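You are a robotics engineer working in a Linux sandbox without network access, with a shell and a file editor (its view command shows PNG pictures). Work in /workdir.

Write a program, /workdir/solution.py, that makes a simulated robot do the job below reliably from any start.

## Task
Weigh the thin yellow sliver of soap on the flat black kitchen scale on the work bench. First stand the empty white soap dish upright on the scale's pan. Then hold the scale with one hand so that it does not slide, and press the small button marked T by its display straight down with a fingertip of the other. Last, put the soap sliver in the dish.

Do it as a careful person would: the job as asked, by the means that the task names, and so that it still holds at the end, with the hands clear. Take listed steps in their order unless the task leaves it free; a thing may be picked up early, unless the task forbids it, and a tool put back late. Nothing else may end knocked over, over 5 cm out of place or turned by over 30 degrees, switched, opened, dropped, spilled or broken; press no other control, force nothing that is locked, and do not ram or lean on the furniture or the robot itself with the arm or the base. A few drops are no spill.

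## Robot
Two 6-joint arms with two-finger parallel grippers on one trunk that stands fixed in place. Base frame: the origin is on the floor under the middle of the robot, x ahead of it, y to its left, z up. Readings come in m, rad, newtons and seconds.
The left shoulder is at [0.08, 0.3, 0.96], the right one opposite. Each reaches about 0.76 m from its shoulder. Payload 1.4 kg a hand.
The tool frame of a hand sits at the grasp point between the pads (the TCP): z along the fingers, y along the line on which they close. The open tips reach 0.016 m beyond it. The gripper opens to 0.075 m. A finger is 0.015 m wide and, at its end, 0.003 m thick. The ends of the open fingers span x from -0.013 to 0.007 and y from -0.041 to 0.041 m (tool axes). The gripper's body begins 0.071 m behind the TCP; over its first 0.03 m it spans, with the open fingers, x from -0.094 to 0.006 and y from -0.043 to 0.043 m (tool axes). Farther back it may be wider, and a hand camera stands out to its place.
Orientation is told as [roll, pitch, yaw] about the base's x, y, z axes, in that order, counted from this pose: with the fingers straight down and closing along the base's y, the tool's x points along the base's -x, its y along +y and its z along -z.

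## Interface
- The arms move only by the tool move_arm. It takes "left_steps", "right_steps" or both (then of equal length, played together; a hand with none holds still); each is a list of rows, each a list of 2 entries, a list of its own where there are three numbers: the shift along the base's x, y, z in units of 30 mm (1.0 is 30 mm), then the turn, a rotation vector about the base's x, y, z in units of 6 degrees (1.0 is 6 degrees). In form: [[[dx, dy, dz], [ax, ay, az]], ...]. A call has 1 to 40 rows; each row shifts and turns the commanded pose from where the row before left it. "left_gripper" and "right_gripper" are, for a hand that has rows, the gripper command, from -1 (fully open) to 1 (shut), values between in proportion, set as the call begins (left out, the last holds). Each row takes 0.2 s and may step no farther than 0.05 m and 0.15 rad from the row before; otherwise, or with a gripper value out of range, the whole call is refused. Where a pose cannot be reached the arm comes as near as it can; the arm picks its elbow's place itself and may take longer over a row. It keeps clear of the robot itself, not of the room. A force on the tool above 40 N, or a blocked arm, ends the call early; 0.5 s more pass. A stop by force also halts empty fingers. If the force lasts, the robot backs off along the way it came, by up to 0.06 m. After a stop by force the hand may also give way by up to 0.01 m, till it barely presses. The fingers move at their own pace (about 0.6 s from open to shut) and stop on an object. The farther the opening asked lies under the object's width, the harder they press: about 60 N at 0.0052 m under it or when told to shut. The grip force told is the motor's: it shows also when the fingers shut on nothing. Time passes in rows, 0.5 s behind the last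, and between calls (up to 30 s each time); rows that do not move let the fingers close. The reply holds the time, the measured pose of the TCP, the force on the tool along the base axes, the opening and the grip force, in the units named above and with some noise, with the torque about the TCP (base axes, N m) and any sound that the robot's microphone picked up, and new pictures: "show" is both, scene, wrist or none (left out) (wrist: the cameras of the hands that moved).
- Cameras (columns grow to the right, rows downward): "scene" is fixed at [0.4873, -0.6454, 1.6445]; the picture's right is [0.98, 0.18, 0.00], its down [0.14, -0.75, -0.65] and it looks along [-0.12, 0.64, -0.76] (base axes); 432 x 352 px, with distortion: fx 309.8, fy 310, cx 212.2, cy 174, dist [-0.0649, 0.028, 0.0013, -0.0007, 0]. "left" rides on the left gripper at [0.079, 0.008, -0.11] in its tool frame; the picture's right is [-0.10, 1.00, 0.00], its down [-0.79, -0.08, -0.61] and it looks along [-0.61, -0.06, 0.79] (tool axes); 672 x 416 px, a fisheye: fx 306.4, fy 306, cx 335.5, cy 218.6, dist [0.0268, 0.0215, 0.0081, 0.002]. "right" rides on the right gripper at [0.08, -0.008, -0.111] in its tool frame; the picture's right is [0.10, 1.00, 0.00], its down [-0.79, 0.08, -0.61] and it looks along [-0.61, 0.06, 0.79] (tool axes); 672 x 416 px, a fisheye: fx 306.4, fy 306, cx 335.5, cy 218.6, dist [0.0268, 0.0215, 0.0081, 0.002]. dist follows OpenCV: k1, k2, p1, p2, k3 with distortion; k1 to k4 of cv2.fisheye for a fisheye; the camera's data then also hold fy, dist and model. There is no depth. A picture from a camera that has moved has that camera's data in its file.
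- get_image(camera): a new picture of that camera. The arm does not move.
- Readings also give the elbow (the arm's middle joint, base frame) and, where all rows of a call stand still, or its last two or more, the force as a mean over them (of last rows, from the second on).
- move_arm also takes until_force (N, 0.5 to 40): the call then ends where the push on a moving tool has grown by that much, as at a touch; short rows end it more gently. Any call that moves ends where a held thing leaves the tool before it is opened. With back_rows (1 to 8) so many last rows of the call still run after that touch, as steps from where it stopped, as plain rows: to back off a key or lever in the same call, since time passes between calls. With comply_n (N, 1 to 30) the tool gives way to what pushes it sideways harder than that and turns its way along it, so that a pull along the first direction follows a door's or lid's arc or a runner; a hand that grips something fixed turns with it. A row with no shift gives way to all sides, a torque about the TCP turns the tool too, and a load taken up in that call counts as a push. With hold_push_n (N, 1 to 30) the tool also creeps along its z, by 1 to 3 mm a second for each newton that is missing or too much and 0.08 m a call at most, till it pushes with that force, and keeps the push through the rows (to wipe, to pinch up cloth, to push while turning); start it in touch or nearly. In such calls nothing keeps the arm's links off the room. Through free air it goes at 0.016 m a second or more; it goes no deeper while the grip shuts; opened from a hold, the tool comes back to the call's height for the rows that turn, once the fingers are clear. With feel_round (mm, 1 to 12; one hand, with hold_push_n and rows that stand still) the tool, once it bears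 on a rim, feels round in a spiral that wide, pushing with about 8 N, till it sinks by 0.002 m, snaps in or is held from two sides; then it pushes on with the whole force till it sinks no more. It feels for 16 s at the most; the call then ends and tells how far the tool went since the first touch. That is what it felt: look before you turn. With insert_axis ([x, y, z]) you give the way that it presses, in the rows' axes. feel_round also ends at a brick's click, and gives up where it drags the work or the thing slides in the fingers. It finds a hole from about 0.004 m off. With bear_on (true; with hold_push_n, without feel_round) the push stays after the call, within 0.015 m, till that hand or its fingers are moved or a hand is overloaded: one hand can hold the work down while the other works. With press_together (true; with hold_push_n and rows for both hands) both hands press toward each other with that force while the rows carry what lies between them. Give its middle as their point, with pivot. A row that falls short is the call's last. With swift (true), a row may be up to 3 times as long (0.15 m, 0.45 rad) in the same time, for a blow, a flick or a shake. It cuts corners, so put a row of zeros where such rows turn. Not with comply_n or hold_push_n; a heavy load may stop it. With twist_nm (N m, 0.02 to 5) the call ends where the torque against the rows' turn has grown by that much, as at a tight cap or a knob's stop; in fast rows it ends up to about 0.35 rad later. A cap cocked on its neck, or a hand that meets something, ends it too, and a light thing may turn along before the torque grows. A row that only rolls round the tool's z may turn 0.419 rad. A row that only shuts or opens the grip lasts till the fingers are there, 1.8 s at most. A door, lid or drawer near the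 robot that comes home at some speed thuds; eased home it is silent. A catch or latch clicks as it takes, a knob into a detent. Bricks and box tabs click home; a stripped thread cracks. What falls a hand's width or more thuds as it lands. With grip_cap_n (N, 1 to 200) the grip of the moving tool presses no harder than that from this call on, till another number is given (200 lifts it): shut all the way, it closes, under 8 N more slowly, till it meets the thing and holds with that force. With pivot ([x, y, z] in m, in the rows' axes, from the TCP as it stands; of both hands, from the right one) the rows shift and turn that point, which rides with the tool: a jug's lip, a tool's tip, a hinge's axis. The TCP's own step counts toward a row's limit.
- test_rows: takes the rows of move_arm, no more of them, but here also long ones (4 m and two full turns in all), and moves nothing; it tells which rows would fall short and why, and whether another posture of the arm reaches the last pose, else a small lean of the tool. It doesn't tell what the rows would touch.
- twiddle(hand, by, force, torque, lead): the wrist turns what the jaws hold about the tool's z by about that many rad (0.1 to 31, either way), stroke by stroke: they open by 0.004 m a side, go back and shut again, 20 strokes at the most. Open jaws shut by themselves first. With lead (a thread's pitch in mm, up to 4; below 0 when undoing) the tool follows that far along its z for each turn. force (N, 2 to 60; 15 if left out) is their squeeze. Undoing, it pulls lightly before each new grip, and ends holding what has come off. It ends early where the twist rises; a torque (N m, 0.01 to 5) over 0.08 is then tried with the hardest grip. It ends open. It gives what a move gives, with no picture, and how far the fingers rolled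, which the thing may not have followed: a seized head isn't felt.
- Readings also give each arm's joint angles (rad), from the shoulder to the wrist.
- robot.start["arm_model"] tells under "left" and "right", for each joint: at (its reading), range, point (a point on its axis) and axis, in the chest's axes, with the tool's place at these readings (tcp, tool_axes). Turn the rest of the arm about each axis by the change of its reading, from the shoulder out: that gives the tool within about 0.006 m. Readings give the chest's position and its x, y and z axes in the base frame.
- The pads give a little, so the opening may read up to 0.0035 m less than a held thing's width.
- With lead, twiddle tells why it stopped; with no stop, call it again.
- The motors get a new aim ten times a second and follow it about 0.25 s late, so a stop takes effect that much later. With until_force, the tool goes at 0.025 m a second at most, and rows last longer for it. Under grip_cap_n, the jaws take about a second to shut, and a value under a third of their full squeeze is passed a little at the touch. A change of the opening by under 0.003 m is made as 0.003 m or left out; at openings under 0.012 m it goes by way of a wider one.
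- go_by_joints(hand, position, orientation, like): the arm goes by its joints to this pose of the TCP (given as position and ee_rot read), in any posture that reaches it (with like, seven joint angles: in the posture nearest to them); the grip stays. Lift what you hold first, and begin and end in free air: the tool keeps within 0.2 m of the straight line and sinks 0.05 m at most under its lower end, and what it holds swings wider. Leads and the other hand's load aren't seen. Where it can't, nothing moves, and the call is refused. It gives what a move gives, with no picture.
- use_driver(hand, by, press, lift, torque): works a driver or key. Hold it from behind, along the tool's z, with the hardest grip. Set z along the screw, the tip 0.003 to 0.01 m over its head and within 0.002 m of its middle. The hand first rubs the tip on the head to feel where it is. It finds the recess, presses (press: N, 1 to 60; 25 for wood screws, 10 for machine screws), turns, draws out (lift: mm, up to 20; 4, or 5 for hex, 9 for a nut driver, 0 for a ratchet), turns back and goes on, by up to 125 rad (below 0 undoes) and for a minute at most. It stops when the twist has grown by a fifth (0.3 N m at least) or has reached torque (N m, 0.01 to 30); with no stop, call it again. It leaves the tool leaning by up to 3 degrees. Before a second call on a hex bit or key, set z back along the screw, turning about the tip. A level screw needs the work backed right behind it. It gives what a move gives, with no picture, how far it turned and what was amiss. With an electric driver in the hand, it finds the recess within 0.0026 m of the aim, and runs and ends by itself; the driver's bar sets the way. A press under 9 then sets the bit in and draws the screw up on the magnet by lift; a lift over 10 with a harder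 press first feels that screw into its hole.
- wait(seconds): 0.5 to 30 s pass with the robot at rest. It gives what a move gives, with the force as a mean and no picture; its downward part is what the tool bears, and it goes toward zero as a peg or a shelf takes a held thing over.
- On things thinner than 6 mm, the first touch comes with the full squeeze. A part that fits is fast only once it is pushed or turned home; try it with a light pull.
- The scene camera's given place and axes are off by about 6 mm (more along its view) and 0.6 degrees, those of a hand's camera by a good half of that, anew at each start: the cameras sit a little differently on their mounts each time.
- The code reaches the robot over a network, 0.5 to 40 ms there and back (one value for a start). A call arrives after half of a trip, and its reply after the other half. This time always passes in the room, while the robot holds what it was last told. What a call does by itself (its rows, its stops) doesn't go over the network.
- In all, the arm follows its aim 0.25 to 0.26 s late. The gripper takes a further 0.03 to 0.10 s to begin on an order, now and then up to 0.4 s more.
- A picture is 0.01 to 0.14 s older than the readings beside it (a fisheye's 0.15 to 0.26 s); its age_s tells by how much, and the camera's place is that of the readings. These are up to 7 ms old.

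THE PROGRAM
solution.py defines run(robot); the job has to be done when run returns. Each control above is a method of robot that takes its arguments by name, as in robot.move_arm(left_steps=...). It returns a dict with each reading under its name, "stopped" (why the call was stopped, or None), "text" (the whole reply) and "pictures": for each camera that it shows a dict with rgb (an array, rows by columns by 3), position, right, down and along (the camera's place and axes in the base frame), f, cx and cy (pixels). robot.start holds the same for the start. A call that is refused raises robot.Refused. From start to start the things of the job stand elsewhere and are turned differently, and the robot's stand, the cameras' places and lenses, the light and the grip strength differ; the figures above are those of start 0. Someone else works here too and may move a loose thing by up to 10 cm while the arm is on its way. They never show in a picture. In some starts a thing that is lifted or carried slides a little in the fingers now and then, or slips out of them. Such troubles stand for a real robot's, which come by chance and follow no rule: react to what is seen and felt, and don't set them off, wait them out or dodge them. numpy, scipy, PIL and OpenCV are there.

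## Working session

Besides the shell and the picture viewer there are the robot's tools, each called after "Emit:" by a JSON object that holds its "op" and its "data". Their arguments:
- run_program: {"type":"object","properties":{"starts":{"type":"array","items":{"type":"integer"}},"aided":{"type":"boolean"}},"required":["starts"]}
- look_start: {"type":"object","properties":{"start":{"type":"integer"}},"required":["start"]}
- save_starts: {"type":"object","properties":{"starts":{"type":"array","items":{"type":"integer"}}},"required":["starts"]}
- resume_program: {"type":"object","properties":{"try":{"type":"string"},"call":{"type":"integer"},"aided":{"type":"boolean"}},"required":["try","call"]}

Start 0 reads:
clock: 0.0
left_position: [0.3972, 0.3028, 0.8855]
left_ee_rot: [0.007, -0.003, 0.0]
left_ft_force: [-0.7, 0.4, -0.5]
left_ft_torque: [0.0, -0.01, 0.02]
left_opening: 0.075
left_grip_force: 0.1
left_joint angles: [-0.005, 0.464, 0.0, 1.628, 1.045, 1.578, -0.005]
left_elbow: [0.1982, 0.3008, 1.196]
right_position: [0.3075, -0.2999, 0.8844]
right_ee_rot: [-0.005, -0.009, 0.01]
right_ft_force: [-0.1, -0.6, 0.4]
right_ft_torque: [-0.02, 0.03, 0.0]
right_opening: 0.075
right_grip_force: 0.1
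right_joint angles: [0.005, 0.138, 0.0, 2.065, 0.93, 1.576, -0.005]
right_elbow: [0.1158, -0.3001, 1.2212]
chest position: [0.0001, -0.0002, 0.9599]
chest axes: [[1.0, 0.0, 0.0], [0.0, 1.0, 0.0], [0.0, 0.0, 1.0]]
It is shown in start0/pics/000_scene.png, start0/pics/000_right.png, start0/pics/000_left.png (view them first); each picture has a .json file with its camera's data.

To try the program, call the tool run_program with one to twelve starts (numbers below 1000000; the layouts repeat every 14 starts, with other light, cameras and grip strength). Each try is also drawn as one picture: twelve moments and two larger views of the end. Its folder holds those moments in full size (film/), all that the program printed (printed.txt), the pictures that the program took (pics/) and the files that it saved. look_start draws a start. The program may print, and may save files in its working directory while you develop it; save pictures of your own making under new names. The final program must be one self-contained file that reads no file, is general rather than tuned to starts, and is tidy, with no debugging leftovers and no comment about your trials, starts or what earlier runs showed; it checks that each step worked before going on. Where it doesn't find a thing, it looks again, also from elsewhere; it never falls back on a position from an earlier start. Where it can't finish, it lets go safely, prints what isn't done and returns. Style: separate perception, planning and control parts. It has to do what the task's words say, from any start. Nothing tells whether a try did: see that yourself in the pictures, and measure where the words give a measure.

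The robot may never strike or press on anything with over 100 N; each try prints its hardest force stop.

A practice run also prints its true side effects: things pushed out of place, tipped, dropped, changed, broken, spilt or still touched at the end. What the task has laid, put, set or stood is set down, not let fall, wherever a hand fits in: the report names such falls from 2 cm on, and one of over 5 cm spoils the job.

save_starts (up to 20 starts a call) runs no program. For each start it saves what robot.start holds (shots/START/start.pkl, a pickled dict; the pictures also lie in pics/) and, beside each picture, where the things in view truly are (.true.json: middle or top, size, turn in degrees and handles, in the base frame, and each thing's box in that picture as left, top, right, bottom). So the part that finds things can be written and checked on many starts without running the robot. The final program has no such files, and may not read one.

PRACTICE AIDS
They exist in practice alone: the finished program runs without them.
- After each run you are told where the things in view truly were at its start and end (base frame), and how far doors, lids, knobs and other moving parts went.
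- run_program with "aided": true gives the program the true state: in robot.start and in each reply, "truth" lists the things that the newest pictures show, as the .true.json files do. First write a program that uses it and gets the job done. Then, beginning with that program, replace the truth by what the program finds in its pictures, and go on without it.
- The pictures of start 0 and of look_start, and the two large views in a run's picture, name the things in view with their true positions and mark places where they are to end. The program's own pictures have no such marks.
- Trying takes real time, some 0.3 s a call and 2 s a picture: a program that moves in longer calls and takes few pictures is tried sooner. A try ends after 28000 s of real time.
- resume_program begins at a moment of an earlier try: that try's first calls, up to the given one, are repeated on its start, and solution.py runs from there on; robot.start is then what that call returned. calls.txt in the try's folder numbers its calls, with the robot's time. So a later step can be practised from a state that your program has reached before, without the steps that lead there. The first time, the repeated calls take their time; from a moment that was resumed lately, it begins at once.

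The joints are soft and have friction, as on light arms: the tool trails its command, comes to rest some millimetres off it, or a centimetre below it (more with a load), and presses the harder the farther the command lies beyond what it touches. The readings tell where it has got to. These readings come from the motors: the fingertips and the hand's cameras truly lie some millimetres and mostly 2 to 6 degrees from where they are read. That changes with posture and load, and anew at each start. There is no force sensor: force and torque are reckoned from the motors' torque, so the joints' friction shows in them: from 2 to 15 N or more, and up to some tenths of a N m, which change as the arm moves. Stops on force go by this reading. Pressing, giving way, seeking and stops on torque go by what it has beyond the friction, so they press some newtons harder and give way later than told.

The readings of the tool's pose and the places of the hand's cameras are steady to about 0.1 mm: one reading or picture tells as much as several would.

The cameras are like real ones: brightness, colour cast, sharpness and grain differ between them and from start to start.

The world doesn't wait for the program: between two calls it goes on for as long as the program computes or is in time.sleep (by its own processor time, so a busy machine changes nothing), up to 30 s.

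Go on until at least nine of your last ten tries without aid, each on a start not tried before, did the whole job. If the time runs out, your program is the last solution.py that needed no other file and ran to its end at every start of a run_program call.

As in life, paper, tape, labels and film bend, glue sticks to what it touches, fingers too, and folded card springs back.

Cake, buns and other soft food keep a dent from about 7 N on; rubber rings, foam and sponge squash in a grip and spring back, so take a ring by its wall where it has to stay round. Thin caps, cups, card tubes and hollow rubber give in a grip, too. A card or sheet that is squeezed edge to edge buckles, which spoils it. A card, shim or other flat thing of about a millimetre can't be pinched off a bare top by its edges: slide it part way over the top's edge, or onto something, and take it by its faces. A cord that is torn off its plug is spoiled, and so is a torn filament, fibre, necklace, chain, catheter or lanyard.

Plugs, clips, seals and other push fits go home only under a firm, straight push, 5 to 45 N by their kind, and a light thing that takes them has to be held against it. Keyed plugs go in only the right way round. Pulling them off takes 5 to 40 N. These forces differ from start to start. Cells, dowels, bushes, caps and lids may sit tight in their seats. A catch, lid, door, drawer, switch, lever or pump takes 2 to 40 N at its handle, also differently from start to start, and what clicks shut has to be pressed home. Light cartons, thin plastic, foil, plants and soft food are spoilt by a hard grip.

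```bash
cd /workdir; ls -laR . | head -50; cat start0/pics/*.json; python3 -c "import cv2, scipy, numpy, sys; print(cv2.__version__, scipy.__version__, numpy.__version__, sys.version)"; nproc; free -g
```

```text
.:
total 16
drwxr-xr-x  4 agent agent 4096 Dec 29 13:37 .
drwxr-xr-x 22 root  root  4096 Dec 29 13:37 ..
drwxr-xr-x  2 agent agent 4096 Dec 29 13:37 pics
drwxr-xr-x  3 agent agent 4096 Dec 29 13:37 start0

./pics:
total 8
drwxr-xr-x 2 agent agent 4096 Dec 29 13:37 .
drwxr-xr-x 4 agent agent 4096 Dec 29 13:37 ..

./start0:
total 12
drwxr-xr-x 3 agent agent 4096 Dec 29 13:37 .
drwxr-xr-x 4 agent agent 4096 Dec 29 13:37 ..
drwxr-xr-x 2 agent agent 4096 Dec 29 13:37 pics

./start0/pics:
total 1128
drwxr-xr-x 2 agent agent   4096 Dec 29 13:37 .
drwxr-xr-x 3 agent agent   4096 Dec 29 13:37 ..
-rw-r--r-- 1 agent agent    271 Jan  1  1970 000_left.json
-rw-r--r-- 1 agent agent 436719 Jan  1  1970 000_left.png
-rw-r--r-- 1 agent agent    273 Jan  1  1970 000_right.json
-rw-r--r-- 1 agent agent 421219 Jan  1  1970 000_right.png
-rw-r--r-- 1 agent agent    275 Jan  1  1970 000_scene.json
-rw-r--r-- 1 agent agent 274413 Jan  1  1970 000_scene.png
{"position": [0.3169, 0.3103, 0.9954], "right": [0.0968, 0.9953, 0.0082], "down": [0.786, -0.0815, 0.6128], "along": [0.6106, -0.0528, -0.7902], "f": 306.4, "cx": 335.5, "cy": 218.6, "fy": 306.0, "dist": [0.0268, 0.0215, 0.0081, 0.002], "model": "fisheye", "age_s": 0.16}{"position": [0.2266, -0.3082, 0.9939], "right": [-0.1093, 0.994, -0.0053], "down": [0.7818, 0.0892, 0.6171], "along": [0.6139, 0.0633, -0.7869], "f": 306.4, "cx": 335.5, "cy": 218.6, "fy": 306.0, "dist": [0.0268, 0.0215, 0.0081, 0.002], "model": "fisheye", "age_s": 0.211}{"position": [0.4873, -0.6454, 1.6445], "right": [0.984, 0.1783, 0.0], "down": [0.1359, -0.7499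, -0.6474], "along": [-0.1155, 0.6371, -0.7621], "f": 309.8, "cx": 212.2, "cy": 174.0, "fy": 310.0, "dist": [-0.0649, 0.028, 0.0013, -0.0007, 0], "model": "radial", "age_s": 0.112}4.12.0 1.16.1 2.3.5 3.13.15 (main, Aug  5 2026, 12:25:43) [GCC 15.3.0]
2
               total        used        free      shared  buff/cache   available
Mem:               3           0           3           0           0           3
Swap:              0           0           0
```

View /workdir/start0/pics/000_scene.png

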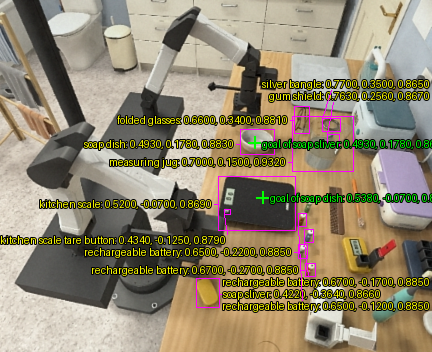

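View /workdir/start0/pics/000_right.png

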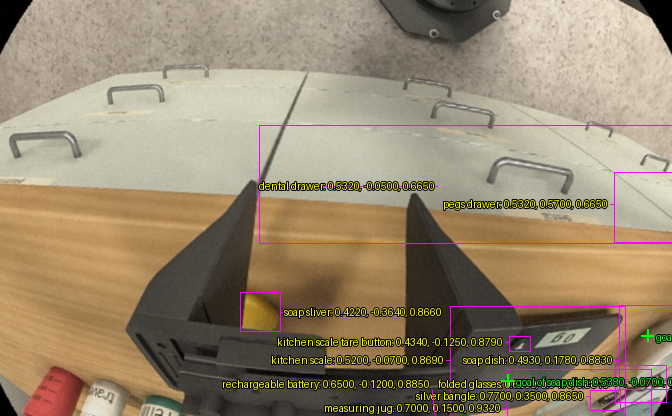

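View /workdir/start0/pics/000_left.png

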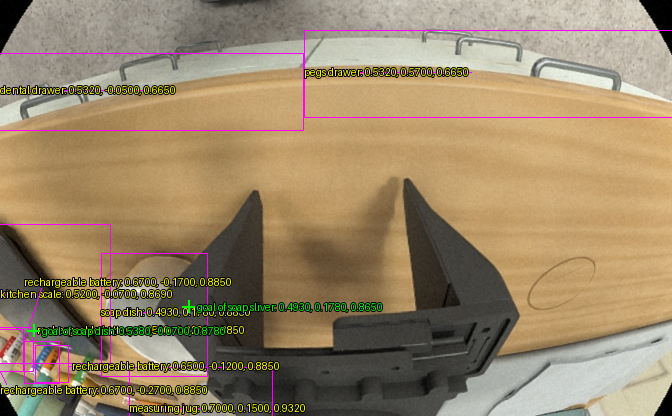

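Emit:
{"op": "save_starts", "data": {"starts": [0,1,2,3,4,5,6,7,8,9,10,11,12,13,14,15,16,17,18,19]}}

```text
shots/0: start.pkl, pics/000_scene.true.json, pics/000_right.true.json, pics/000_left.true.json
shots/1: start.pkl, pics/000_scene.true.json, pics/000_right.true.json, pics/000_left.true.json
shots/2: start.pkl, pics/000_scene.true.json, pics/000_right.true.json, pics/000_left.true.json
shots/3: start.pkl, pics/000_scene.true.json, pics/000_right.true.json, pics/000_left.true.json
shots/4: start.pkl, pics/000_scene.true.json, pics/000_right.true.json, pics/000_left.true.json
shots/5: start.pkl, pics/000_scene.true.json, pics/000_right.true.json, pics/000_left.true.json
shots/6: start.pkl, pics/000_scene.true.json, pics/000_right.true.json, pics/000_left.true.json
shots/7: start.pkl, pics/000_scene.true.json, pics/000_right.true.json, pics/000_left.true.json
shots/8: start.pkl, pics/000_scene.true.json, pics/000_right.true.json, pics/000_left.true.json
shots/9: start.pkl, pics/000_scene.true.json, pics/000_right.true.json, pics/000_left.true.json
shots/10: start.pkl, pics/000_scene.true.json, pics/000_right.true.json, pics/000_left.true.json
shots/11: start.pkl, pics/000_scene.true.json, pics/000_right.true.json, pics/000_left.true.json
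shots/12: start.pkl, pics/000_scene.true.json, pics/000_right.true.json, pics/000_left.true.json
shots/13: start.pkl, pics/000_scene.true.json, pics/000_right.true.json, pics/000_left.true.json
shots/14: start.pkl, pics/000_scene.true.json, pics/000_right.true.json, pics/000_left.true.json
shots/15: start.pkl, pics/000_scene.true.json, pics/000_right.true.json, pics/000_left.true.json
shots/16: start.pkl, pics/000_scene.true.json, pics/000_right.true.json, pics/000_left.true.json
shots/17: start.pkl, pics/000_scene.true.json, pics/000_right.true.json, pics/000_left.true.json
shots/18: start.pkl, pics/000_scene.true.json, pics/000_right.true.json, pics/000_left.true.json
shots/19: start.pkl, pics/000_scene.true.json, pics/000_right.true.json, pics/000_left.true.json
```

```bash
cd /workdir; ls -R shots/0; cat shots/0/pics/000_scene.true.json; echo; python3 -c "
import pickle,pprint
s=pickle.load(open('shots/0/start.pkl','rb'))
for k,v in s.items():
    if k=='pictures':
        for c,p in v.items():
            print(c,{a:(b if a!='rgb' else b.shape) for a,b in p.items()})
    else: print(k,':',v)
"
```

```text
shots/0:
pics
start.pkl

shots/0/pics:
000_left.json
000_left.png
000_left.true.json
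000_right.json
000_right.png
000_right.true.json
000_scene.json
000_scene.png
000_scene.true.json
{"time_s": 0.0, "things": [{"name": "soap dish", "centre": [0.493, 0.178, 0.883], "size": [0.116, 0.09, 0.047], "yaw": -13.0, "tilt": 0, "foot_top_z": [0.86, 0.907], "box": [240, 129, 274, 154]}, {"name": "kitchen scale pan", "top": [0.538, -0.07, 0.878], "size": [0.146, 0.14], "yaw": -90.0}, {"name": "kitchen scale", "centre": [0.52, -0.07, 0.869], "size": [0.17, 0.22, 0.018], "yaw": -90.0, "tilt": 0, "foot_top_z": [0.86, 0.878], "box": [218, 176, 295, 230]}, {"name": "kitchen scale tare button", "centre": [0.434, -0.125, 0.879], "handles": [[0.434, -0.125, 0.881]], "moves": "slides", "axis": [0.0, 0.0, -1.0], "now": -0.0, "shut_open": [0.0, 0.002], "box": [224, 209, 230, 214]}, {"name": "soap sliver", "centre": [0.422, -0.364, 0.866], "size": [0.07, 0.04, 0.012], "yaw": 126.0, "tilt": 0, "foot_top_z": [0.86, 0.872], "box": [196, 278, 219, 307]}, {"name": "soap dish", "top": [0.493, 0.178, 0.865], "size": [0.07, 0.05], "yaw": -13.0}, {"name": "folded glasses", "centre": [0.66, 0.34, 0.881], "size": [0.138, 0.05, 0.041], "yaw": -98.0, "tilt": 0, "foot_top_z": [0.86, 0.901], "box": [294, 106, 309, 133]}, {"name": "measuring jug", "centre": [0.7, 0.15, 0.932], "size": [0.173, 0.12, 0.145], "yaw": -170.0, "tilt": 0, "foot_top_z": [0.86, 1.005], "handles": [[0.621, 0.136, 0.94]], "box": [292, 116, 353, 171]}, {"name": "rechargeable battery", "centre": [0.65, -0.22, 0.885], "size": [0.014, 0.014, 0.05], "yaw": 90.0, "tilt": 0, "foot_top_z": [0.86, 0.91], "box": [298, 244, 307, 258]}, {"name": "rechargeable battery", "centre": [0.67, -0.27, 0.885], "size": [0.014, 0.014, 0.05], "yaw": 90.0, "tilt": 0, "foot_top_z": [0.86, 0.91], "box": [305, 263, 315, 276]}, {"name": "gum shield",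 "centre": [0.763, 0.256, 0.867], "size": [0.057, 0.033, 0.018], "yaw": 110.0, "tilt": 0, "foot_top_z": [0.858, 0.877], "box": [327, 134, 339, 146]}, {"name": "pegs drawer", "centre": [0.532, 0.57, 0.665], "handles": [[0.34, 0.57, 0.708], [0.34, 0.57, 0.708]], "moves": "slides", "axis": [-1.0, 0.0, 0.0], "now": 0.0, "shut_open": [0.0, 0.35]}, {"name": "silver bangle", "centre": [0.77, 0.35, 0.865], "size": [0.073, 0.075, 0.014], "yaw": 90.0, "tilt": 0, "foot_top_z": [0.858, 0.872], "box": [322, 118, 340, 131]}, {"name": "rechargeable battery", "centre": [0.67, -0.17, 0.885], "size": [0.014, 0.014, 0.05], "yaw": 90.0, "tilt": 0, "foot_top_z": [0.86, 0.91], "box": [304, 229, 313, 242]}, {"name": "rechargeable battery", "centre": [0.65, -0.12, 0.885], "size": [0.014, 0.014, 0.05], "yaw": 90.0, "tilt": 0, "foot_top_z": [0.86, 0.91], "box": [298, 213, 306, 226]}, {"name": "dental drawer", "centre": [0.532, -0.05, 0.665], "handles": [[0.34, -0.05, 0.708], [0.34, -0.05, 0.708]], "moves": "slides", "axis": [-1.0, 0.0, 0.0], "now": 0.0, "shut_open": [0.0, 0.35]}]}
stopped : None
text : clock: 0.0
left_position: [0.3972, 0.3028, 0.8855]
left_ee_rot: [0.007, -0.003, 0.0]
left_ft_force: [-0.7, 0.4, -0.5]
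left_ft_torque: [0.0, -0.01, 0.02]
left_opening: 0.075
left_grip_force: 0.1
left_joint angles: [-0.005, 0.464, 0.0, 1.628, 1.045, 1.578, -0.005]
left_elbow: [0.1982, 0.3008, 1.196]
right_position: [0.3075, -0.2999, 0.8844]
right_ee_rot: [-0.005, -0.009, 0.01]
right_ft_force: [-0.1, -0.6, 0.4]
right_ft_torque: [-0.02, 0.03, 0.0]
right_opening: 0.075
right_grip_force: 0.1
right_joint angles: [0.005, 0.138, 0.0, 2.065, 0.93, 1.576, -0.005]
right_elbow: [0.1158, -0.3001, 1.2212]
chest position: [0.0001, -0.0002, 0.9599]
chest axes: [[1.0, 0.0, 0.0], [0.0, 1.0, 0.0], [0.0, 0.0, 1.0]]
clock : 0.0
left_position : [0.3972, 0.3028, 0.8855]
left_ee_rot : [0.007, -0.003, 0.0]
left_ft_force : [-0.7, 0.4, -0.5]
left_ft_torque : [0.0, -0.01, 0.02]
left_opening : 0.075
left_grip_force : 0.1
left_joint angles : [-0.005, 0.464, 0.0, 1.628, 1.045, 1.578, -0.005]
left_elbow : [0.1982, 0.3008, 1.196]
right_position : [0.3075, -0.2999, 0.8844]
right_ee_rot : [-0.005, -0.009, 0.01]
right_ft_force : [-0.1, -0.6, 0.4]
right_ft_torque : [-0.02, 0.03, 0.0]
right_opening : 0.075
right_grip_force : 0.1
right_joint angles : [0.005, 0.138, 0.0, 2.065, 0.93, 1.576, -0.005]
right_elbow : [0.1158, -0.3001, 1.2212]
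chest position : [0.0001, -0.0002, 0.9599]
chest axes : [[1.0, 0.0, 0.0], [0.0, 1.0, 0.0], [0.0, 0.0, 1.0]]
scene {'position': array([ 0.4873, -0.6454,  1.6445]), 'right': array([0.984 , 0.1783, 0.    ]), 'down': array([ 0.1359, -0.7499, -0.6474]), 'along': array([-0.1155,  0.6371, -0.7621]), 'f': 309.8, 'cx': 212.2, 'cy': 174.0, 'fy': 310.0, 'dist': array([-0.0649,  0.028 ,  0.0013, -0.0007,  0.    ]), 'model': 'radial', 'age_s': 0.112, 'rgb': (352, 432, 3)}
right {'position': array([ 0.2266, -0.3082,  0.9939]), 'right': array([-0.1093,  0.994 , -0.0053]), 'down': array([0.7818, 0.0892, 0.6171]), 'along': array([ 0.6139,  0.0633, -0.7869]), 'f': 306.4, 'cx': 335.5, 'cy': 218.6, 'fy': 306.0, 'dist': array([0.0268, 0.0215, 0.0081, 0.002 ]), 'model': 'fisheye', 'age_s': 0.211, 'rgb': (416, 672, 3)}
left {'position': array([0.3169, 0.3103, 0.9954]), 'right': array([0.0968, 0.9953, 0.0082]), 'down': array([ 0.786 , -0.0815,  0.6128]), 'along': array([ 0.6106, -0.0528, -0.7902]), 'f': 306.4, 'cx': 335.5, 'cy': 218.6, 'fy': 306.0, 'dist': array([0.0268, 0.0215, 0.0081, 0.002 ]), 'model': 'fisheye', 'age_s': 0.16, 'rgb': (416, 672, 3)}
arm_model : {'left': {'at': [-0.00436, 0.46478, 0.0, 1.62769, 1.04615, 1.5776, -0.00506], 'range': [[-2.58309, 3.01942], [-1.53589, 2.05949], [0.0, 0.0], [0.03491, 3.05433], [-1.53589, 1.53589], [0.03491, 3.10669], [-2.05949, 2.05949]], 'point': [[0.06, 0.3, -0.0409], [0.08, 0.3001, 0.0], [0.08, 0.3001, 0.0], [0.1983, 0.3006, 0.236], [0.4406, 0.3017, 0.1659], [0.4804, 0.3019, 0.092], [0.441, 0.3019, 0.0566]], 'axis': [[0.0, 0.0, -1.0], [-0.0044, 1.0, 0.0], [0.0, 0.0, 0.0], [-0.0044, 1.0, 0.0], [-0.0044, 1.0, 0.0], [1.0, 0.0044, 0.0029], [-0.0029, -0.0068, 1.0]], 'slides': [False, False, False, False, False, False, False], 'tcp': [0.3973, 0.3028,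 -0.0745], 'tool_axes': [[-1.0, 0.0006, -0.0029], [0.0006, 1.0, 0.0068], [0.0029, 0.0068, -1.0]]}, 'right': {'at': [0.00506, 0.13858, 0.0, 2.0642, 0.93078, 1.57656, -0.00524], 'range': [[-2.58309, 3.01942], [-1.53589, 2.05949], [0.0, 0.0], [0.03491, 3.05433], [-1.53589, 1.53589], [0.03491, 3.10669], [-2.05949, 2.05949]], 'point': [[0.06, -0.3, -0.0409], [0.08, -0.2999, 0.0], [0.08, -0.2999, 0.0], [0.1165, -0.2997, 0.2615], [0.3496, -0.2985, 0.1652], [0.3897, -0.2983, 0.0915], [0.3505, -0.2987, 0.0559]], 'axis': [[0.0, 0.0, 1.0], [-0.0051, 1.0, 0.0], [0.0, 0.0, 0.0], [-0.0051, 1.0, 0.0], [-0.0051, 1.0, 0.0], [-1.0, -0.0051, -0.0081], [0.0081, -0.0058, -1.0]], 'slides': [False, False, False, False, False, False, False], 'tcp': [0.3075, -0.2999, -0.0755], 'tool_axes': [[-0.9999, -0.0103, -0.0081], [-0.0103, 0.9999, -0.0059], [0.0081, -0.0058, -1.0]]}}
```

```bash
cd /workdir; mkdir -p dev; cat > dev/list.py <<'E'
import json,pickle,sys,glob,os
import numpy as np, cv2
for s in range(20):
    st=pickle.load(open(f'shots/{s}/start.pkl','rb'))
    t=json.load(open(f'shots/{s}/pics/000_scene.true.json'))['things']
    print('==',s,'L',st['left_position'],'R',st['right_position'],'cam',st['pictures']['scene']['position'],st['pictures']['scene']['along'],st['pictures']['scene']['rgb'].shape, st['pictures']['left']['rgb'].shape)
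    for x in t:
        if any(k in x['name'] for k in('soap','scale')):
            print('   ',x['name'],x.get('centre',x.get('top')),x.get('size'),x.get('yaw'),x.get('tilt'),x.get('foot_top_z'))
    print('    others:',[(x['name'],x.get('centre')) for x in t if not any(k in x['name'] for k in('soap','scale','drawer'))])
E
python3 dev/list.py
python3 -c "
import pickle,numpy as np,cv2
ims=[pickle.load(open(f'shots/{s}/start.pkl','rb'))['pictures']['scene']['rgb'] for s in range(20)]
for k in range(4):
    sub=[cv2.resize(i,None,fx=1.5,fy=1.5,interpolation=cv2.INTER_CUBIC) for i in ims[k*6:k*6+6]]
    while len(sub)<6: sub.append(sub[0]*0)
    cv2.imwrite(f'dev/m{k}.png',np.vstack([np.hstack(sub[:3]),np.hstack(sub[3:])])[...,::-1])
"
```

```text
== 0 L [0.3972, 0.3028, 0.8855] R [0.3075, -0.2999, 0.8844] cam [ 0.4873 -0.6454  1.6445] [-0.1155  0.6371 -0.7621] (352, 432, 3) (416, 672, 3)
    soap dish [0.493, 0.178, 0.883] [0.116, 0.09, 0.047] -13.0 0 [0.86, 0.907]
    kitchen scale pan [0.538, -0.07, 0.878] [0.146, 0.14] -90.0 None None
    kitchen scale [0.52, -0.07, 0.869] [0.17, 0.22, 0.018] -90.0 0 [0.86, 0.878]
    kitchen scale tare button [0.434, -0.125, 0.879] None None None None
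    soap sliver [0.422, -0.364, 0.866] [0.07, 0.04, 0.012] 126.0 0 [0.86, 0.872]
    soap dish [0.493, 0.178, 0.865] [0.07, 0.05] -13.0 None None
    others: [('folded glasses', [0.66, 0.34, 0.881]), ('measuring jug', [0.7, 0.15, 0.932]), ('rechargeable battery', [0.65, -0.22, 0.885]), ('rechargeable battery', [0.67, -0.27, 0.885]), ('gum shield', [0.763, 0.256, 0.867]), ('silver bangle', [0.77, 0.35, 0.865]), ('rechargeable battery', [0.67, -0.17, 0.885]), ('rechargeable battery', [0.65, -0.12, 0.885])]
== 1 L [0.3057, 0.2981, 0.8858] R [0.3992, -0.3, 0.8855] cam [0.9555 0.3237 1.6054] [-0.6125 -0.3743 -0.6963] (352, 432, 3) (416, 672, 3)
    soap dish [0.459, 0.213, 0.883] [0.116, 0.09, 0.047] -54.0 0 [0.86, 0.907]
    kitchen scale pan [0.561, 0.0, 0.878] [0.146, 0.14] -79.0 None None
    kitchen scale [0.543, -0.004, 0.869] [0.17, 0.22, 0.018] -79.0 0 [0.86, 0.878]
    kitchen scale tare button [0.469, -0.075, 0.879] None None None None
    soap sliver [0.529, -0.315, 0.866] [0.07, 0.04, 0.012] -110.0 0 [0.86, 0.872]
    soap dish [0.459, 0.213, 0.865] [0.07, 0.05] -54.0 None None
    others: [('rechargeable battery', [0.7, -0.17, 0.885]), ('rechargeable battery', [0.72, -0.22, 0.885]), ('carbon monoxide alarm', [0.751, -0.331, 0.899]), ('alarm test button', [0.753, -0.312, 0.937]), ('refill pot', [0.73, -0.46, 0.9]), ('rechargeable battery', [0.72, -0.12, 0.885]), ('rechargeable battery', [0.7, -0.07, 0.885]), ('travel pot', [0.71, -0.545, 0.892]), ('folded glasses', [0.71, 0.39, 0.881])]
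== 2 L [0.394, 0.302, 0.8884] R [0.3976, -0.2999, 0.8854] cam [ 0.6572 -0.5004  1.6688] [-0.299   0.5291 -0.7941] (352, 432, 3) (416, 672, 3)
    soap dish [0.519, 0.19, 0.883] [0.116, 0.09, 0.047] -84.0 0 [0.86, 0.907]
    kitchen scale pan [0.527, -0.06, 0.878] [0.146, 0.14] -68.0 None None
    kitchen scale [0.51, -0.067, 0.869] [0.17, 0.22, 0.018] -68.0 0 [0.86, 0.878]
    kitchen scale tare button [0.451, -0.15, 0.879] None None None None
    soap sliver [0.441, -0.311, 0.866] [0.07, 0.04, 0.012] 20.0 0 [0.86, 0.872]
    soap dish [0.519, 0.19, 0.865] [0.07, 0.05] -84.0 None None
    others: [('folded glasses', [0.71, 0.34, 0.881]), ('rechargeable battery', [0.7, -0.22, 0.885]), ('rechargeable battery', [0.72, -0.27, 0.885]), ('rechargeable battery', [0.72, -0.17, 0.885]), ('rechargeable battery', [0.7, -0.12, 0.885]), ('carbon monoxide alarm', [0.751, -0.381, 0.899]), ('alarm test button', [0.753, -0.362, 0.937]), ('refill pot', [0.73, -0.51, 0.9]), ('measuring jug', [0.75, 0.15, 0.932])]
== 3 L [0.3984, 0.2994, 0.8887] R [0.3973, -0.3005, 0.8866] cam [0.826  0.5434 1.4673] [-0.4588 -0.6923 -0.5569] (352, 432, 3) (416, 672, 3)
    soap dish [0.415, 0.151, 0.883] [0.116, 0.09, 0.047] 45.0 0 [0.86, 0.907]
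    kitchen scale pan [0.515, -0.06, 0.878] [0.146, 0.14] -103.0 None None
    kitchen scale [0.497, -0.056, 0.869] [0.17, 0.22, 0.018] -103.0 0 [0.86, 0.878]
    kitchen scale tare button [0.401, -0.09, 0.879] None None None None
    soap sliver [0.45, -0.33, 0.866] [0.07, 0.04, 0.012] 51.0 0 [0.86, 0.872]
    soap dish [0.415, 0.151, 0.865] [0.07, 0.05] 45.0 None None
    others: [('folded glasses', [0.66, 0.34, 0.881]), ('rechargeable battery', [0.65, -0.22, 0.885]), ('rechargeable battery', [0.67, -0.27, 0.885]), ('rechargeable battery', [0.67, -0.17, 0.885]), ('rechargeable battery', [0.65, -0.12, 0.885]), ('carbon monoxide alarm', [0.701, -0.381, 0.899]), ('alarm test button', [0.703, -0.362, 0.937]), ('measuring jug', [0.7, 0.15, 0.932]), ('refill pot', [0.68, -0.51, 0.9]), ('rechargeable battery', [0.67, -0.07, 0.885])]
== 4 L [0.3991, 0.3004, 0.8863] R [0.3994, -0.3034, 0.8848] cam [ 0.8636 -0.36    1.5854] [-0.5523  0.4375 -0.7096] (352, 432, 3) (416, 672, 3)
    soap dish [0.485, 0.149, 0.883] [0.116, 0.09, 0.047] 97.0 0 [0.86, 0.907]
    kitchen scale pan [0.538, -0.02, 0.878] [0.146, 0.14] -90.0 None None
    kitchen scale [0.52, -0.02, 0.869] [0.17, 0.22, 0.018] -90.0 0 [0.86, 0.878]
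    kitchen scale tare button [0.434, -0.075, 0.879] None None None None
    soap sliver [0.41, -0.186, 0.866] [0.07, 0.04, 0.012] 26.0 0 [0.86, 0.872]
    soap dish [0.485, 0.149, 0.865] [0.07, 0.05] 97.0 None None
    others: [('folded glasses', [0.66, 0.39, 0.881]), ('rechargeable battery', [0.67, -0.22, 0.885]), ('rechargeable battery', [0.65, -0.17, 0.885]), ('carbon monoxide alarm', [0.701, -0.331, 0.899]), ('alarm test button', [0.703, -0.312, 0.937]), ('refill pot', [0.68, -0.46, 0.9]), ('rechargeable battery', [0.67, -0.12, 0.885]), ('measuring jug', [0.7, 0.2, 0.932]), ('rechargeable battery', [0.65, -0.07, 0.885]), ('travel pot', [0.66, -0.545, 0.892])]
== 5 L [0.3985, 0.3005, 0.8857] R [0.397, -0.3014, 0.8845] cam [0.7956 0.5015 1.6577] [-0.3234 -0.6065 -0.7263] (352, 432, 3) (416, 672, 3)
    soap dish [0.479, 0.207, 0.883] [0.116, 0.09, 0.047] 44.0 0 [0.86, 0.907]
    kitchen scale pan [0.478, -0.1, 0.878] [0.146, 0.14] -56.0 None None
    kitchen scale [0.463, -0.11, 0.869] [0.17, 0.22, 0.018] -56.0 0 [0.86, 0.878]
    kitchen scale tare button [0.423, -0.204, 0.879] None None None None
    soap sliver [0.612, -0.398, 0.866] [0.07, 0.04, 0.012] -2.0 0 [0.86, 0.872]
    soap dish [0.479, 0.207, 0.865] [0.07, 0.05] 44.0 None None
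    others: [('folded glasses', [0.66, 0.34, 0.881]), ('rechargeable battery', [0.65, -0.22, 0.885]), ('rechargeable battery', [0.67, -0.27, 0.885]), ('rechargeable battery', [0.67, -0.17, 0.885]), ('rechargeable battery', [0.65, -0.12, 0.885]), ('carbon monoxide alarm', [0.701, -0.381, 0.899]), ('alarm test button', [0.703, -0.362, 0.937]), ('measuring jug', [0.7, 0.15, 0.932]), ('refill pot', [0.68, -0.51, 0.9]), ('rechargeable battery', [0.67, -0.07, 0.885])]
== 6 L [0.3044, 0.5587, 0.8889] R [0.398, -0.3004, 0.8853] cam [0.0692 0.6356 1.7303] [ 0.3022 -0.4792 -0.824 ] (352, 432, 3) (416, 672, 3)
    soap dish [0.517, 0.347, 0.883] [0.116, 0.09, 0.047] -70.0 0 [0.86, 0.907]
    kitchen scale pan [0.555, -0.042, 0.878] [0.146, 0.14] -93.0 None None
    kitchen scale [0.537, -0.041, 0.869] [0.17, 0.22, 0.018] -93.0 0 [0.86, 0.878]
    kitchen scale tare button [0.448, -0.092, 0.879] None None None None
    soap sliver [0.565, -0.199, 0.866] [0.07, 0.04, 0.012] -74.0 0 [0.86, 0.872]
    soap dish [0.517, 0.347, 0.865] [0.07, 0.05] -70.0 None None
    others: [('rechargeable battery', [0.72, -0.17, 0.885]), ('refill pot', [0.73, -0.41, 0.9]), ('rechargeable battery', [0.7, -0.12, 0.885]), ('carbon monoxide alarm', [0.751, -0.281, 0.899]), ('alarm test button', [0.753, -0.262, 0.937]), ('travel pot', [0.71, -0.495, 0.892]), ('rechargeable battery', [0.72, -0.07, 0.885]), ('folded glasses', [0.71, 0.44, 0.881])]
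== 7 L [0.4977, 0.3031, 0.8847] R [0.3053, -0.3021, 0.8845] cam [ 0.7773 -0.3727  1.6429] [-0.5085  0.4364 -0.7423] (352, 432, 3) (416, 672, 3)
    soap dish [0.362, 0.23, 0.883] [0.116, 0.09, 0.047] -161.0 0 [0.86, 0.907]
    kitchen scale pan [0.488, -0.02, 0.878] [0.146, 0.14] -90.0 None None
    kitchen scale [0.47, -0.02, 0.869] [0.17, 0.22, 0.018] -90.0 0 [0.86, 0.878]
    kitchen scale tare button [0.384, -0.075, 0.879] None None None None
    soap sliver [0.42, -0.251, 0.866] [0.07, 0.04, 0.012] -115.0 0 [0.86, 0.872]
    soap dish [0.362, 0.23, 0.865] [0.07, 0.05] -161.0 None None
    others: [('folded glasses', [0.61, 0.39, 0.881]), ('measuring jug', [0.65, 0.2, 0.932]), ('gum shield', [0.713, 0.306, 0.867]), ('silver bangle', [0.72, 0.4, 0.865]), ('ultrasonic start button', [0.797, 0.32, 0.91]), ('rechargeable battery', [0.6, -0.17, 0.885]), ('rechargeable battery', [0.62, -0.22, 0.885]), ('rechargeable battery', [0.62, -0.02, 0.885]), ('carbon monoxide alarm', [0.651, -0.331, 0.899]), ('refill pot', [0.63, -0.46, 0.9])]
== 8 L [0.3982, 0.2979, 0.8876] R [0.3981, -0.3006, 0.8854] cam [ 0.7381 -0.4274  1.656 ] [-0.3788  0.4943 -0.7824] (352, 432, 3) (416, 672, 3)
    soap dish [0.509, 0.152, 0.883] [0.116, 0.09, 0.047] -2.0 0 [0.86, 0.907]
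    kitchen scale pan [0.588, -0.02, 0.878] [0.146, 0.14] -90.0 None None
    kitchen scale [0.57, -0.02, 0.869] [0.17, 0.22, 0.018] -90.0 0 [0.86, 0.878]
    kitchen scale tare button [0.484, -0.075, 0.879] None None None None
    soap sliver [0.529, -0.185, 0.866] [0.07, 0.04, 0.012] -22.0 0 [0.86, 0.872]
    soap dish [0.509, 0.152, 0.865] [0.07, 0.05] -2.0 None None
    others: [('folded glasses', [0.71, 0.39, 0.881]), ('rechargeable battery', [0.7, -0.17, 0.885]), ('rechargeable battery', [0.72, -0.22, 0.885]), ('carbon monoxide alarm', [0.751, -0.331, 0.899]), ('alarm test button', [0.753, -0.312, 0.937]), ('refill pot', [0.73, -0.46, 0.9]), ('rechargeable battery', [0.72, -0.12, 0.885]), ('measuring jug', [0.75, 0.2, 0.932]), ('rechargeable battery', [0.7, -0.07, 0.885]), ('travel pot', [0.71, -0.545, 0.892])]
== 9 L [0.306, 0.301, 0.8859] R [0.3983, -0.3034, 0.8854] cam [0.7922 0.4184 1.6198] [-0.5109 -0.449  -0.733 ] (352, 432, 3) (416, 672, 3)
    soap dish [0.458, 0.232, 0.883] [0.116, 0.09, 0.047] -23.0 0 [0.86, 0.907]
    kitchen scale pan [0.503, -0.071, 0.878] [0.146, 0.14] -78.0 None None
    kitchen scale [0.485, -0.075, 0.869] [0.17, 0.22, 0.018] -78.0 0 [0.86, 0.878]
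    kitchen scale tare button [0.413, -0.147, 0.879] None None None None
    soap sliver [0.46, -0.292, 0.866] [0.07, 0.04, 0.012] -106.0 0 [0.86, 0.872]
    soap dish [0.458, 0.232, 0.865] [0.07, 0.05] -23.0 None None
    others: [('rechargeable battery', [0.65, -0.22, 0.885]), ('rechargeable battery', [0.67, -0.27, 0.885]), ('rechargeable battery', [0.67, -0.17, 0.885]), ('carbon monoxide alarm', [0.701, -0.381, 0.899]), ('rechargeable battery', [0.65, -0.12, 0.885]), ('alarm test button', [0.703, -0.362, 0.937]), ('folded glasses', [0.66, 0.34, 0.881]), ('refill pot', [0.68, -0.51, 0.9]), ('rechargeable battery', [0.67, -0.07, 0.885])]
== 10 L [0.3986, 0.3018, 0.8869] R [0.3944, -0.3033, 0.885] cam [0.8836 0.5253 1.4431] [-0.5558 -0.616  -0.5582] (352, 432, 3) (416, 672, 3)
    soap dish [0.507, 0.18, 0.883] [0.116, 0.09, 0.047] -62.0 0 [0.86, 0.907]
    kitchen scale pan [0.555, -0.017, 0.878] [0.146, 0.14] -77.0 None None
    kitchen scale [0.537, -0.021, 0.869] [0.17, 0.22, 0.018] -77.0 0 [0.86, 0.878]
    kitchen scale tare button [0.466, -0.094, 0.879] None None None None
    soap sliver [0.519, -0.181, 0.866] [0.07, 0.04, 0.012] -132.0 0 [0.86, 0.872]
    soap dish [0.507, 0.18, 0.865] [0.07, 0.05] -62.0 None None
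    others: [('folded glasses', [0.71, 0.39, 0.881]), ('rechargeable battery', [0.7, -0.17, 0.885]), ('rechargeable battery', [0.72, -0.22, 0.885]), ('carbon monoxide alarm', [0.751, -0.331, 0.899]), ('alarm test button', [0.753, -0.312, 0.937]), ('refill pot', [0.73, -0.46, 0.9]), ('rechargeable battery', [0.72, -0.12, 0.885]), ('measuring jug', [0.75, 0.2, 0.932]), ('rechargeable battery', [0.7, -0.07, 0.885]), ('travel pot', [0.71, -0.545, 0.892])]
== 11 L [0.3984, 0.3029, 0.8872] R [0.3983, -0.2994, 0.8854] cam [ 0.8039 -0.5306  1.5505] [-0.4515  0.5803 -0.6778] (352, 432, 3) (416, 672, 3)
    soap dish [0.5, 0.258, 0.883] [0.116, 0.09, 0.047] 4.0 0 [0.86, 0.907]
    kitchen scale pan [0.491, -0.016, 0.878] [0.146, 0.14] -85.0 None None
    kitchen scale [0.473, -0.018, 0.869] [0.17, 0.22, 0.018] -85.0 0 [0.86, 0.878]
    kitchen scale tare button [0.392, -0.081, 0.879] None None None None
    soap sliver [0.556, -0.245, 0.866] [0.07, 0.04, 0.012] 58.0 0 [0.86, 0.872]
    soap dish [0.5, 0.258, 0.865] [0.07, 0.05] 4.0 None None
    others: [('folded glasses', [0.66, 0.39, 0.881]), ('rechargeable battery', [0.67, -0.22, 0.885]), ('rechargeable battery', [0.65, -0.17, 0.885]), ('carbon monoxide alarm', [0.701, -0.331, 0.899]), ('alarm test button', [0.703, -0.312, 0.937]), ('refill pot', [0.68, -0.46, 0.9]), ('rechargeable battery', [0.67, -0.12, 0.885]), ('measuring jug', [0.7, 0.2, 0.932]), ('rechargeable battery', [0.65, -0.07, 0.885]), ('travel pot', [0.66, -0.545, 0.892])]
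== 12 L [0.3967, 0.2974, 0.8854] R [0.3062, -0.3003, 0.8847] cam [ 0.7806 -0.8292  1.7989] [-0.2981  0.6813 -0.6685] (352, 432, 3) (416, 672, 3)
    soap dish [0.464, 0.206, 0.883] [0.116, 0.09, 0.047] 7.0 0 [0.86, 0.907]
    kitchen scale pan [0.588, -0.02, 0.878] [0.146, 0.14] -90.0 None None
    kitchen scale [0.57, -0.02, 0.869] [0.17, 0.22, 0.018] -90.0 0 [0.86, 0.878]
    kitchen scale tare button [0.484, -0.075, 0.879] None None None None
    soap sliver [0.425, -0.257, 0.866] [0.07, 0.04, 0.012] -139.0 0 [0.86, 0.872]
    soap dish [0.464, 0.206, 0.865] [0.07, 0.05] 7.0 None None
    others: [('folded glasses', [0.71, 0.39, 0.881]), ('measuring jug', [0.75, 0.2, 0.932]), ('rechargeable battery', [0.7, -0.17, 0.885]), ('gum shield', [0.813, 0.306, 0.867]), ('rechargeable battery', [0.72, -0.22, 0.885]), ('silver bangle', [0.82, 0.4, 0.865]), ('carbon monoxide alarm', [0.751, -0.331, 0.899]), ('alarm test button', [0.753, -0.312, 0.937])]
== 13 L [0.3079, 0.2993, 0.8879] R [0.3949, -0.2996, 0.8861] cam [0.8297 0.4693 1.5823] [-0.5148 -0.5201 -0.6815] (352, 432, 3) (416, 672, 3)
    soap dish [0.445, 0.207, 0.883] [0.116, 0.09, 0.047] 138.0 0 [0.86, 0.907]
    kitchen scale pan [0.588, -0.07, 0.878] [0.146, 0.14] -90.0 None None
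    kitchen scale [0.57, -0.07, 0.869] [0.17, 0.22, 0.018] -90.0 0 [0.86, 0.878]
    kitchen scale tare button [0.484, -0.125, 0.879] None None None None
    soap sliver [0.453, -0.283, 0.866] [0.07, 0.04, 0.012] 164.0 0 [0.86, 0.872]
    soap dish [0.445, 0.207, 0.865] [0.07, 0.05] 138.0 None None
    others: [('rechargeable battery', [0.7, -0.22, 0.885]), ('rechargeable battery', [0.72, -0.27, 0.885]), ('rechargeable battery', [0.72, -0.17, 0.885]), ('rechargeable battery', [0.7, -0.12, 0.885]), ('carbon monoxide alarm', [0.751, -0.381, 0.899]), ('alarm test button', [0.753, -0.362, 0.937]), ('folded glasses', [0.71, 0.34, 0.881]), ('refill pot', [0.73, -0.51, 0.9]), ('rechargeable battery', [0.72, -0.07, 0.885])]
== 14 L [0.3974, 0.301, 0.8847] R [0.3077, -0.2999, 0.8845] cam [ 0.5642 -0.6775  1.5938] [-0.2003  0.6719 -0.7131] (352, 432, 3) (416, 672, 3)
    soap dish [0.493, 0.178, 0.883] [0.116, 0.09, 0.047] -13.0 0 [0.86, 0.907]
    kitchen scale pan [0.538, -0.07, 0.878] [0.146, 0.14] -90.0 None None
    kitchen scale [0.52, -0.07, 0.869] [0.17, 0.22, 0.018] -90.0 0 [0.86, 0.878]
    kitchen scale tare button [0.434, -0.125, 0.879] None None None None
    soap sliver [0.422, -0.364, 0.866] [0.07, 0.04, 0.012] 126.0 0 [0.86, 0.872]
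    soap dish [0.493, 0.178, 0.865] [0.07, 0.05] -13.0 None None
    others: [('folded glasses', [0.66, 0.34, 0.881]), ('measuring jug', [0.7, 0.15, 0.932]), ('rechargeable battery', [0.65, -0.22, 0.885]), ('rechargeable battery', [0.67, -0.27, 0.885]), ('silver bangle', [0.77, 0.35, 0.865]), ('rechargeable battery', [0.67, -0.17, 0.885]), ('rechargeable battery', [0.65, -0.12, 0.885]), ('carbon monoxide alarm', [0.701, -0.381, 0.899])]
== 15 L [0.306, 0.3004, 0.886] R [0.3986, -0.3027, 0.8856] cam [0.8717 0.2207 1.7234] [-0.5157 -0.2604 -0.8162] (352, 432, 3) (416, 672, 3)
    soap dish [0.459, 0.213, 0.883] [0.116, 0.09, 0.047] -54.0 0 [0.86, 0.907]
    kitchen scale pan [0.561, 0.0, 0.878] [0.146, 0.14] -79.0 None None
    kitchen scale [0.543, -0.004, 0.869] [0.17, 0.22, 0.018] -79.0 0 [0.86, 0.878]
    kitchen scale tare button [0.469, -0.075, 0.879] None None None None
    soap sliver [0.529, -0.315, 0.866] [0.07, 0.04, 0.012] -110.0 0 [0.86, 0.872]
    soap dish [0.459, 0.213, 0.865] [0.07, 0.05] -54.0 None None
    others: [('rechargeable battery', [0.7, -0.17, 0.885]), ('rechargeable battery', [0.72, -0.22, 0.885]), ('carbon monoxide alarm', [0.751, -0.331, 0.899]), ('alarm test button', [0.753, -0.312, 0.937]), ('refill pot', [0.73, -0.46, 0.9]), ('rechargeable battery', [0.72, -0.12, 0.885]), ('rechargeable battery', [0.7, -0.07, 0.885]), ('travel pot', [0.71, -0.545, 0.892]), ('folded glasses', [0.71, 0.39, 0.881])]
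== 16 L [0.3941, 0.3007, 0.8919] R [0.3974, -0.3006, 0.8846] cam [ 0.9028 -0.03    1.7112] [-0.5568  0.0123 -0.8305] (352, 432, 3) (416, 672, 3)
    soap dish [0.519, 0.19, 0.883] [0.116, 0.09, 0.047] -84.0 0 [0.86, 0.907]
    kitchen scale pan [0.527, -0.06, 0.878] [0.146, 0.14] -68.0 None None
    kitchen scale [0.51, -0.067, 0.869] [0.17, 0.22, 0.018] -68.0 0 [0.86, 0.878]
    kitchen scale tare button [0.451, -0.15, 0.879] None None None None
    soap sliver [0.441, -0.311, 0.866] [0.07, 0.04, 0.012] 20.0 0 [0.86, 0.872]
    soap dish [0.519, 0.19, 0.865] [0.07, 0.05] -84.0 None None
    others: [('folded glasses', [0.71, 0.34, 0.881]), ('rechargeable battery', [0.7, -0.22, 0.885]), ('rechargeable battery', [0.72, -0.27, 0.885]), ('rechargeable battery', [0.72, -0.17, 0.885]), ('rechargeable battery', [0.7, -0.12, 0.885]), ('carbon monoxide alarm', [0.751, -0.381, 0.899]), ('alarm test button', [0.753, -0.362, 0.937]), ('refill pot', [0.73, -0.51, 0.9]), ('measuring jug', [0.75, 0.15, 0.932])]
== 17 L [0.3986, 0.2976, 0.8906] R [0.3979, -0.303, 0.8881] cam [ 0.7256 -0.4361  1.7029] [-0.3942  0.4366 -0.8087] (352, 432, 3) (416, 672, 3)
    soap dish [0.415, 0.151, 0.883] [0.116, 0.09, 0.047] 45.0 0 [0.86, 0.907]
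    kitchen scale pan [0.515, -0.06, 0.878] [0.146, 0.14] -103.0 None None
    kitchen scale [0.497, -0.056, 0.869] [0.17, 0.22, 0.018] -103.0 0 [0.86, 0.878]
    kitchen scale tare button [0.401, -0.09, 0.879] None None None None
    soap sliver [0.45, -0.33, 0.866] [0.07, 0.04, 0.012] 51.0 0 [0.86, 0.872]
    soap dish [0.415, 0.151, 0.865] [0.07, 0.05] 45.0 None None
    others: [('folded glasses', [0.66, 0.34, 0.881]), ('rechargeable battery', [0.65, -0.22, 0.885]), ('rechargeable battery', [0.67, -0.27, 0.885]), ('rechargeable battery', [0.67, -0.17, 0.885]), ('rechargeable battery', [0.65, -0.12, 0.885]), ('carbon monoxide alarm', [0.701, -0.381, 0.899]), ('alarm test button', [0.703, -0.362, 0.937]), ('measuring jug', [0.7, 0.15, 0.932]), ('refill pot', [0.68, -0.51, 0.9]), ('rechargeable battery', [0.67, -0.07, 0.885])]
== 18 L [0.3998, 0.3004, 0.887] R [0.3991, -0.3034, 0.8847] cam [0.8902 0.2929 1.6022] [-0.6059 -0.3443 -0.7172] (352, 432, 3) (416, 672, 3)
    soap dish [0.485, 0.149, 0.883] [0.116, 0.09, 0.047] 97.0 0 [0.86, 0.907]
    kitchen scale pan [0.538, -0.02, 0.878] [0.146, 0.14] -90.0 None None
    kitchen scale [0.52, -0.02, 0.869] [0.17, 0.22, 0.018] -90.0 0 [0.86, 0.878]
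    kitchen scale tare button [0.434, -0.075, 0.879] None None None None
    soap sliver [0.41, -0.186, 0.866] [0.07, 0.04, 0.012] 26.0 0 [0.86, 0.872]
    soap dish [0.485, 0.149, 0.865] [0.07, 0.05] 97.0 None None
    others: [('folded glasses', [0.66, 0.39, 0.881]), ('rechargeable battery', [0.67, -0.22, 0.885]), ('rechargeable battery', [0.65, -0.17, 0.885]), ('carbon monoxide alarm', [0.701, -0.331, 0.899]), ('alarm test button', [0.703, -0.312, 0.937]), ('refill pot', [0.68, -0.46, 0.9]), ('rechargeable battery', [0.67, -0.12, 0.885]), ('measuring jug', [0.7, 0.2, 0.932]), ('rechargeable battery', [0.65, -0.07, 0.885]), ('travel pot', [0.66, -0.545, 0.892])]
== 19 L [0.3981, 0.2972, 0.8863] R [0.3975, -0.3, 0.8853] cam [0.7073 0.5889 1.6137] [-0.258  -0.6878 -0.6785] (352, 432, 3) (416, 672, 3)
    soap dish [0.479, 0.207, 0.883] [0.116, 0.09, 0.047] 44.0 0 [0.86, 0.907]
    kitchen scale pan [0.478, -0.1, 0.878] [0.146, 0.14] -56.0 None None
    kitchen scale [0.463, -0.11, 0.869] [0.17, 0.22, 0.018] -56.0 0 [0.86, 0.878]
    kitchen scale tare button [0.423, -0.204, 0.879] None None None None
    soap sliver [0.612, -0.398, 0.866] [0.07, 0.04, 0.012] -2.0 0 [0.86, 0.872]
    soap dish [0.479, 0.207, 0.865] [0.07, 0.05] 44.0 None None
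    others: [('folded glasses', [0.66, 0.34, 0.881]), ('rechargeable battery', [0.65, -0.22, 0.885]), ('rechargeable battery', [0.67, -0.27, 0.885]), ('rechargeable battery', [0.67, -0.17, 0.885]), ('rechargeable battery', [0.65, -0.12, 0.885]), ('carbon monoxide alarm', [0.701, -0.381, 0.899]), ('alarm test button', [0.703, -0.362, 0.937]), ('measuring jug', [0.7, 0.15, 0.932]), ('refill pot', [0.68, -0.51, 0.9]), ('rechargeable battery', [0.67, -0.07, 0.885])]
```

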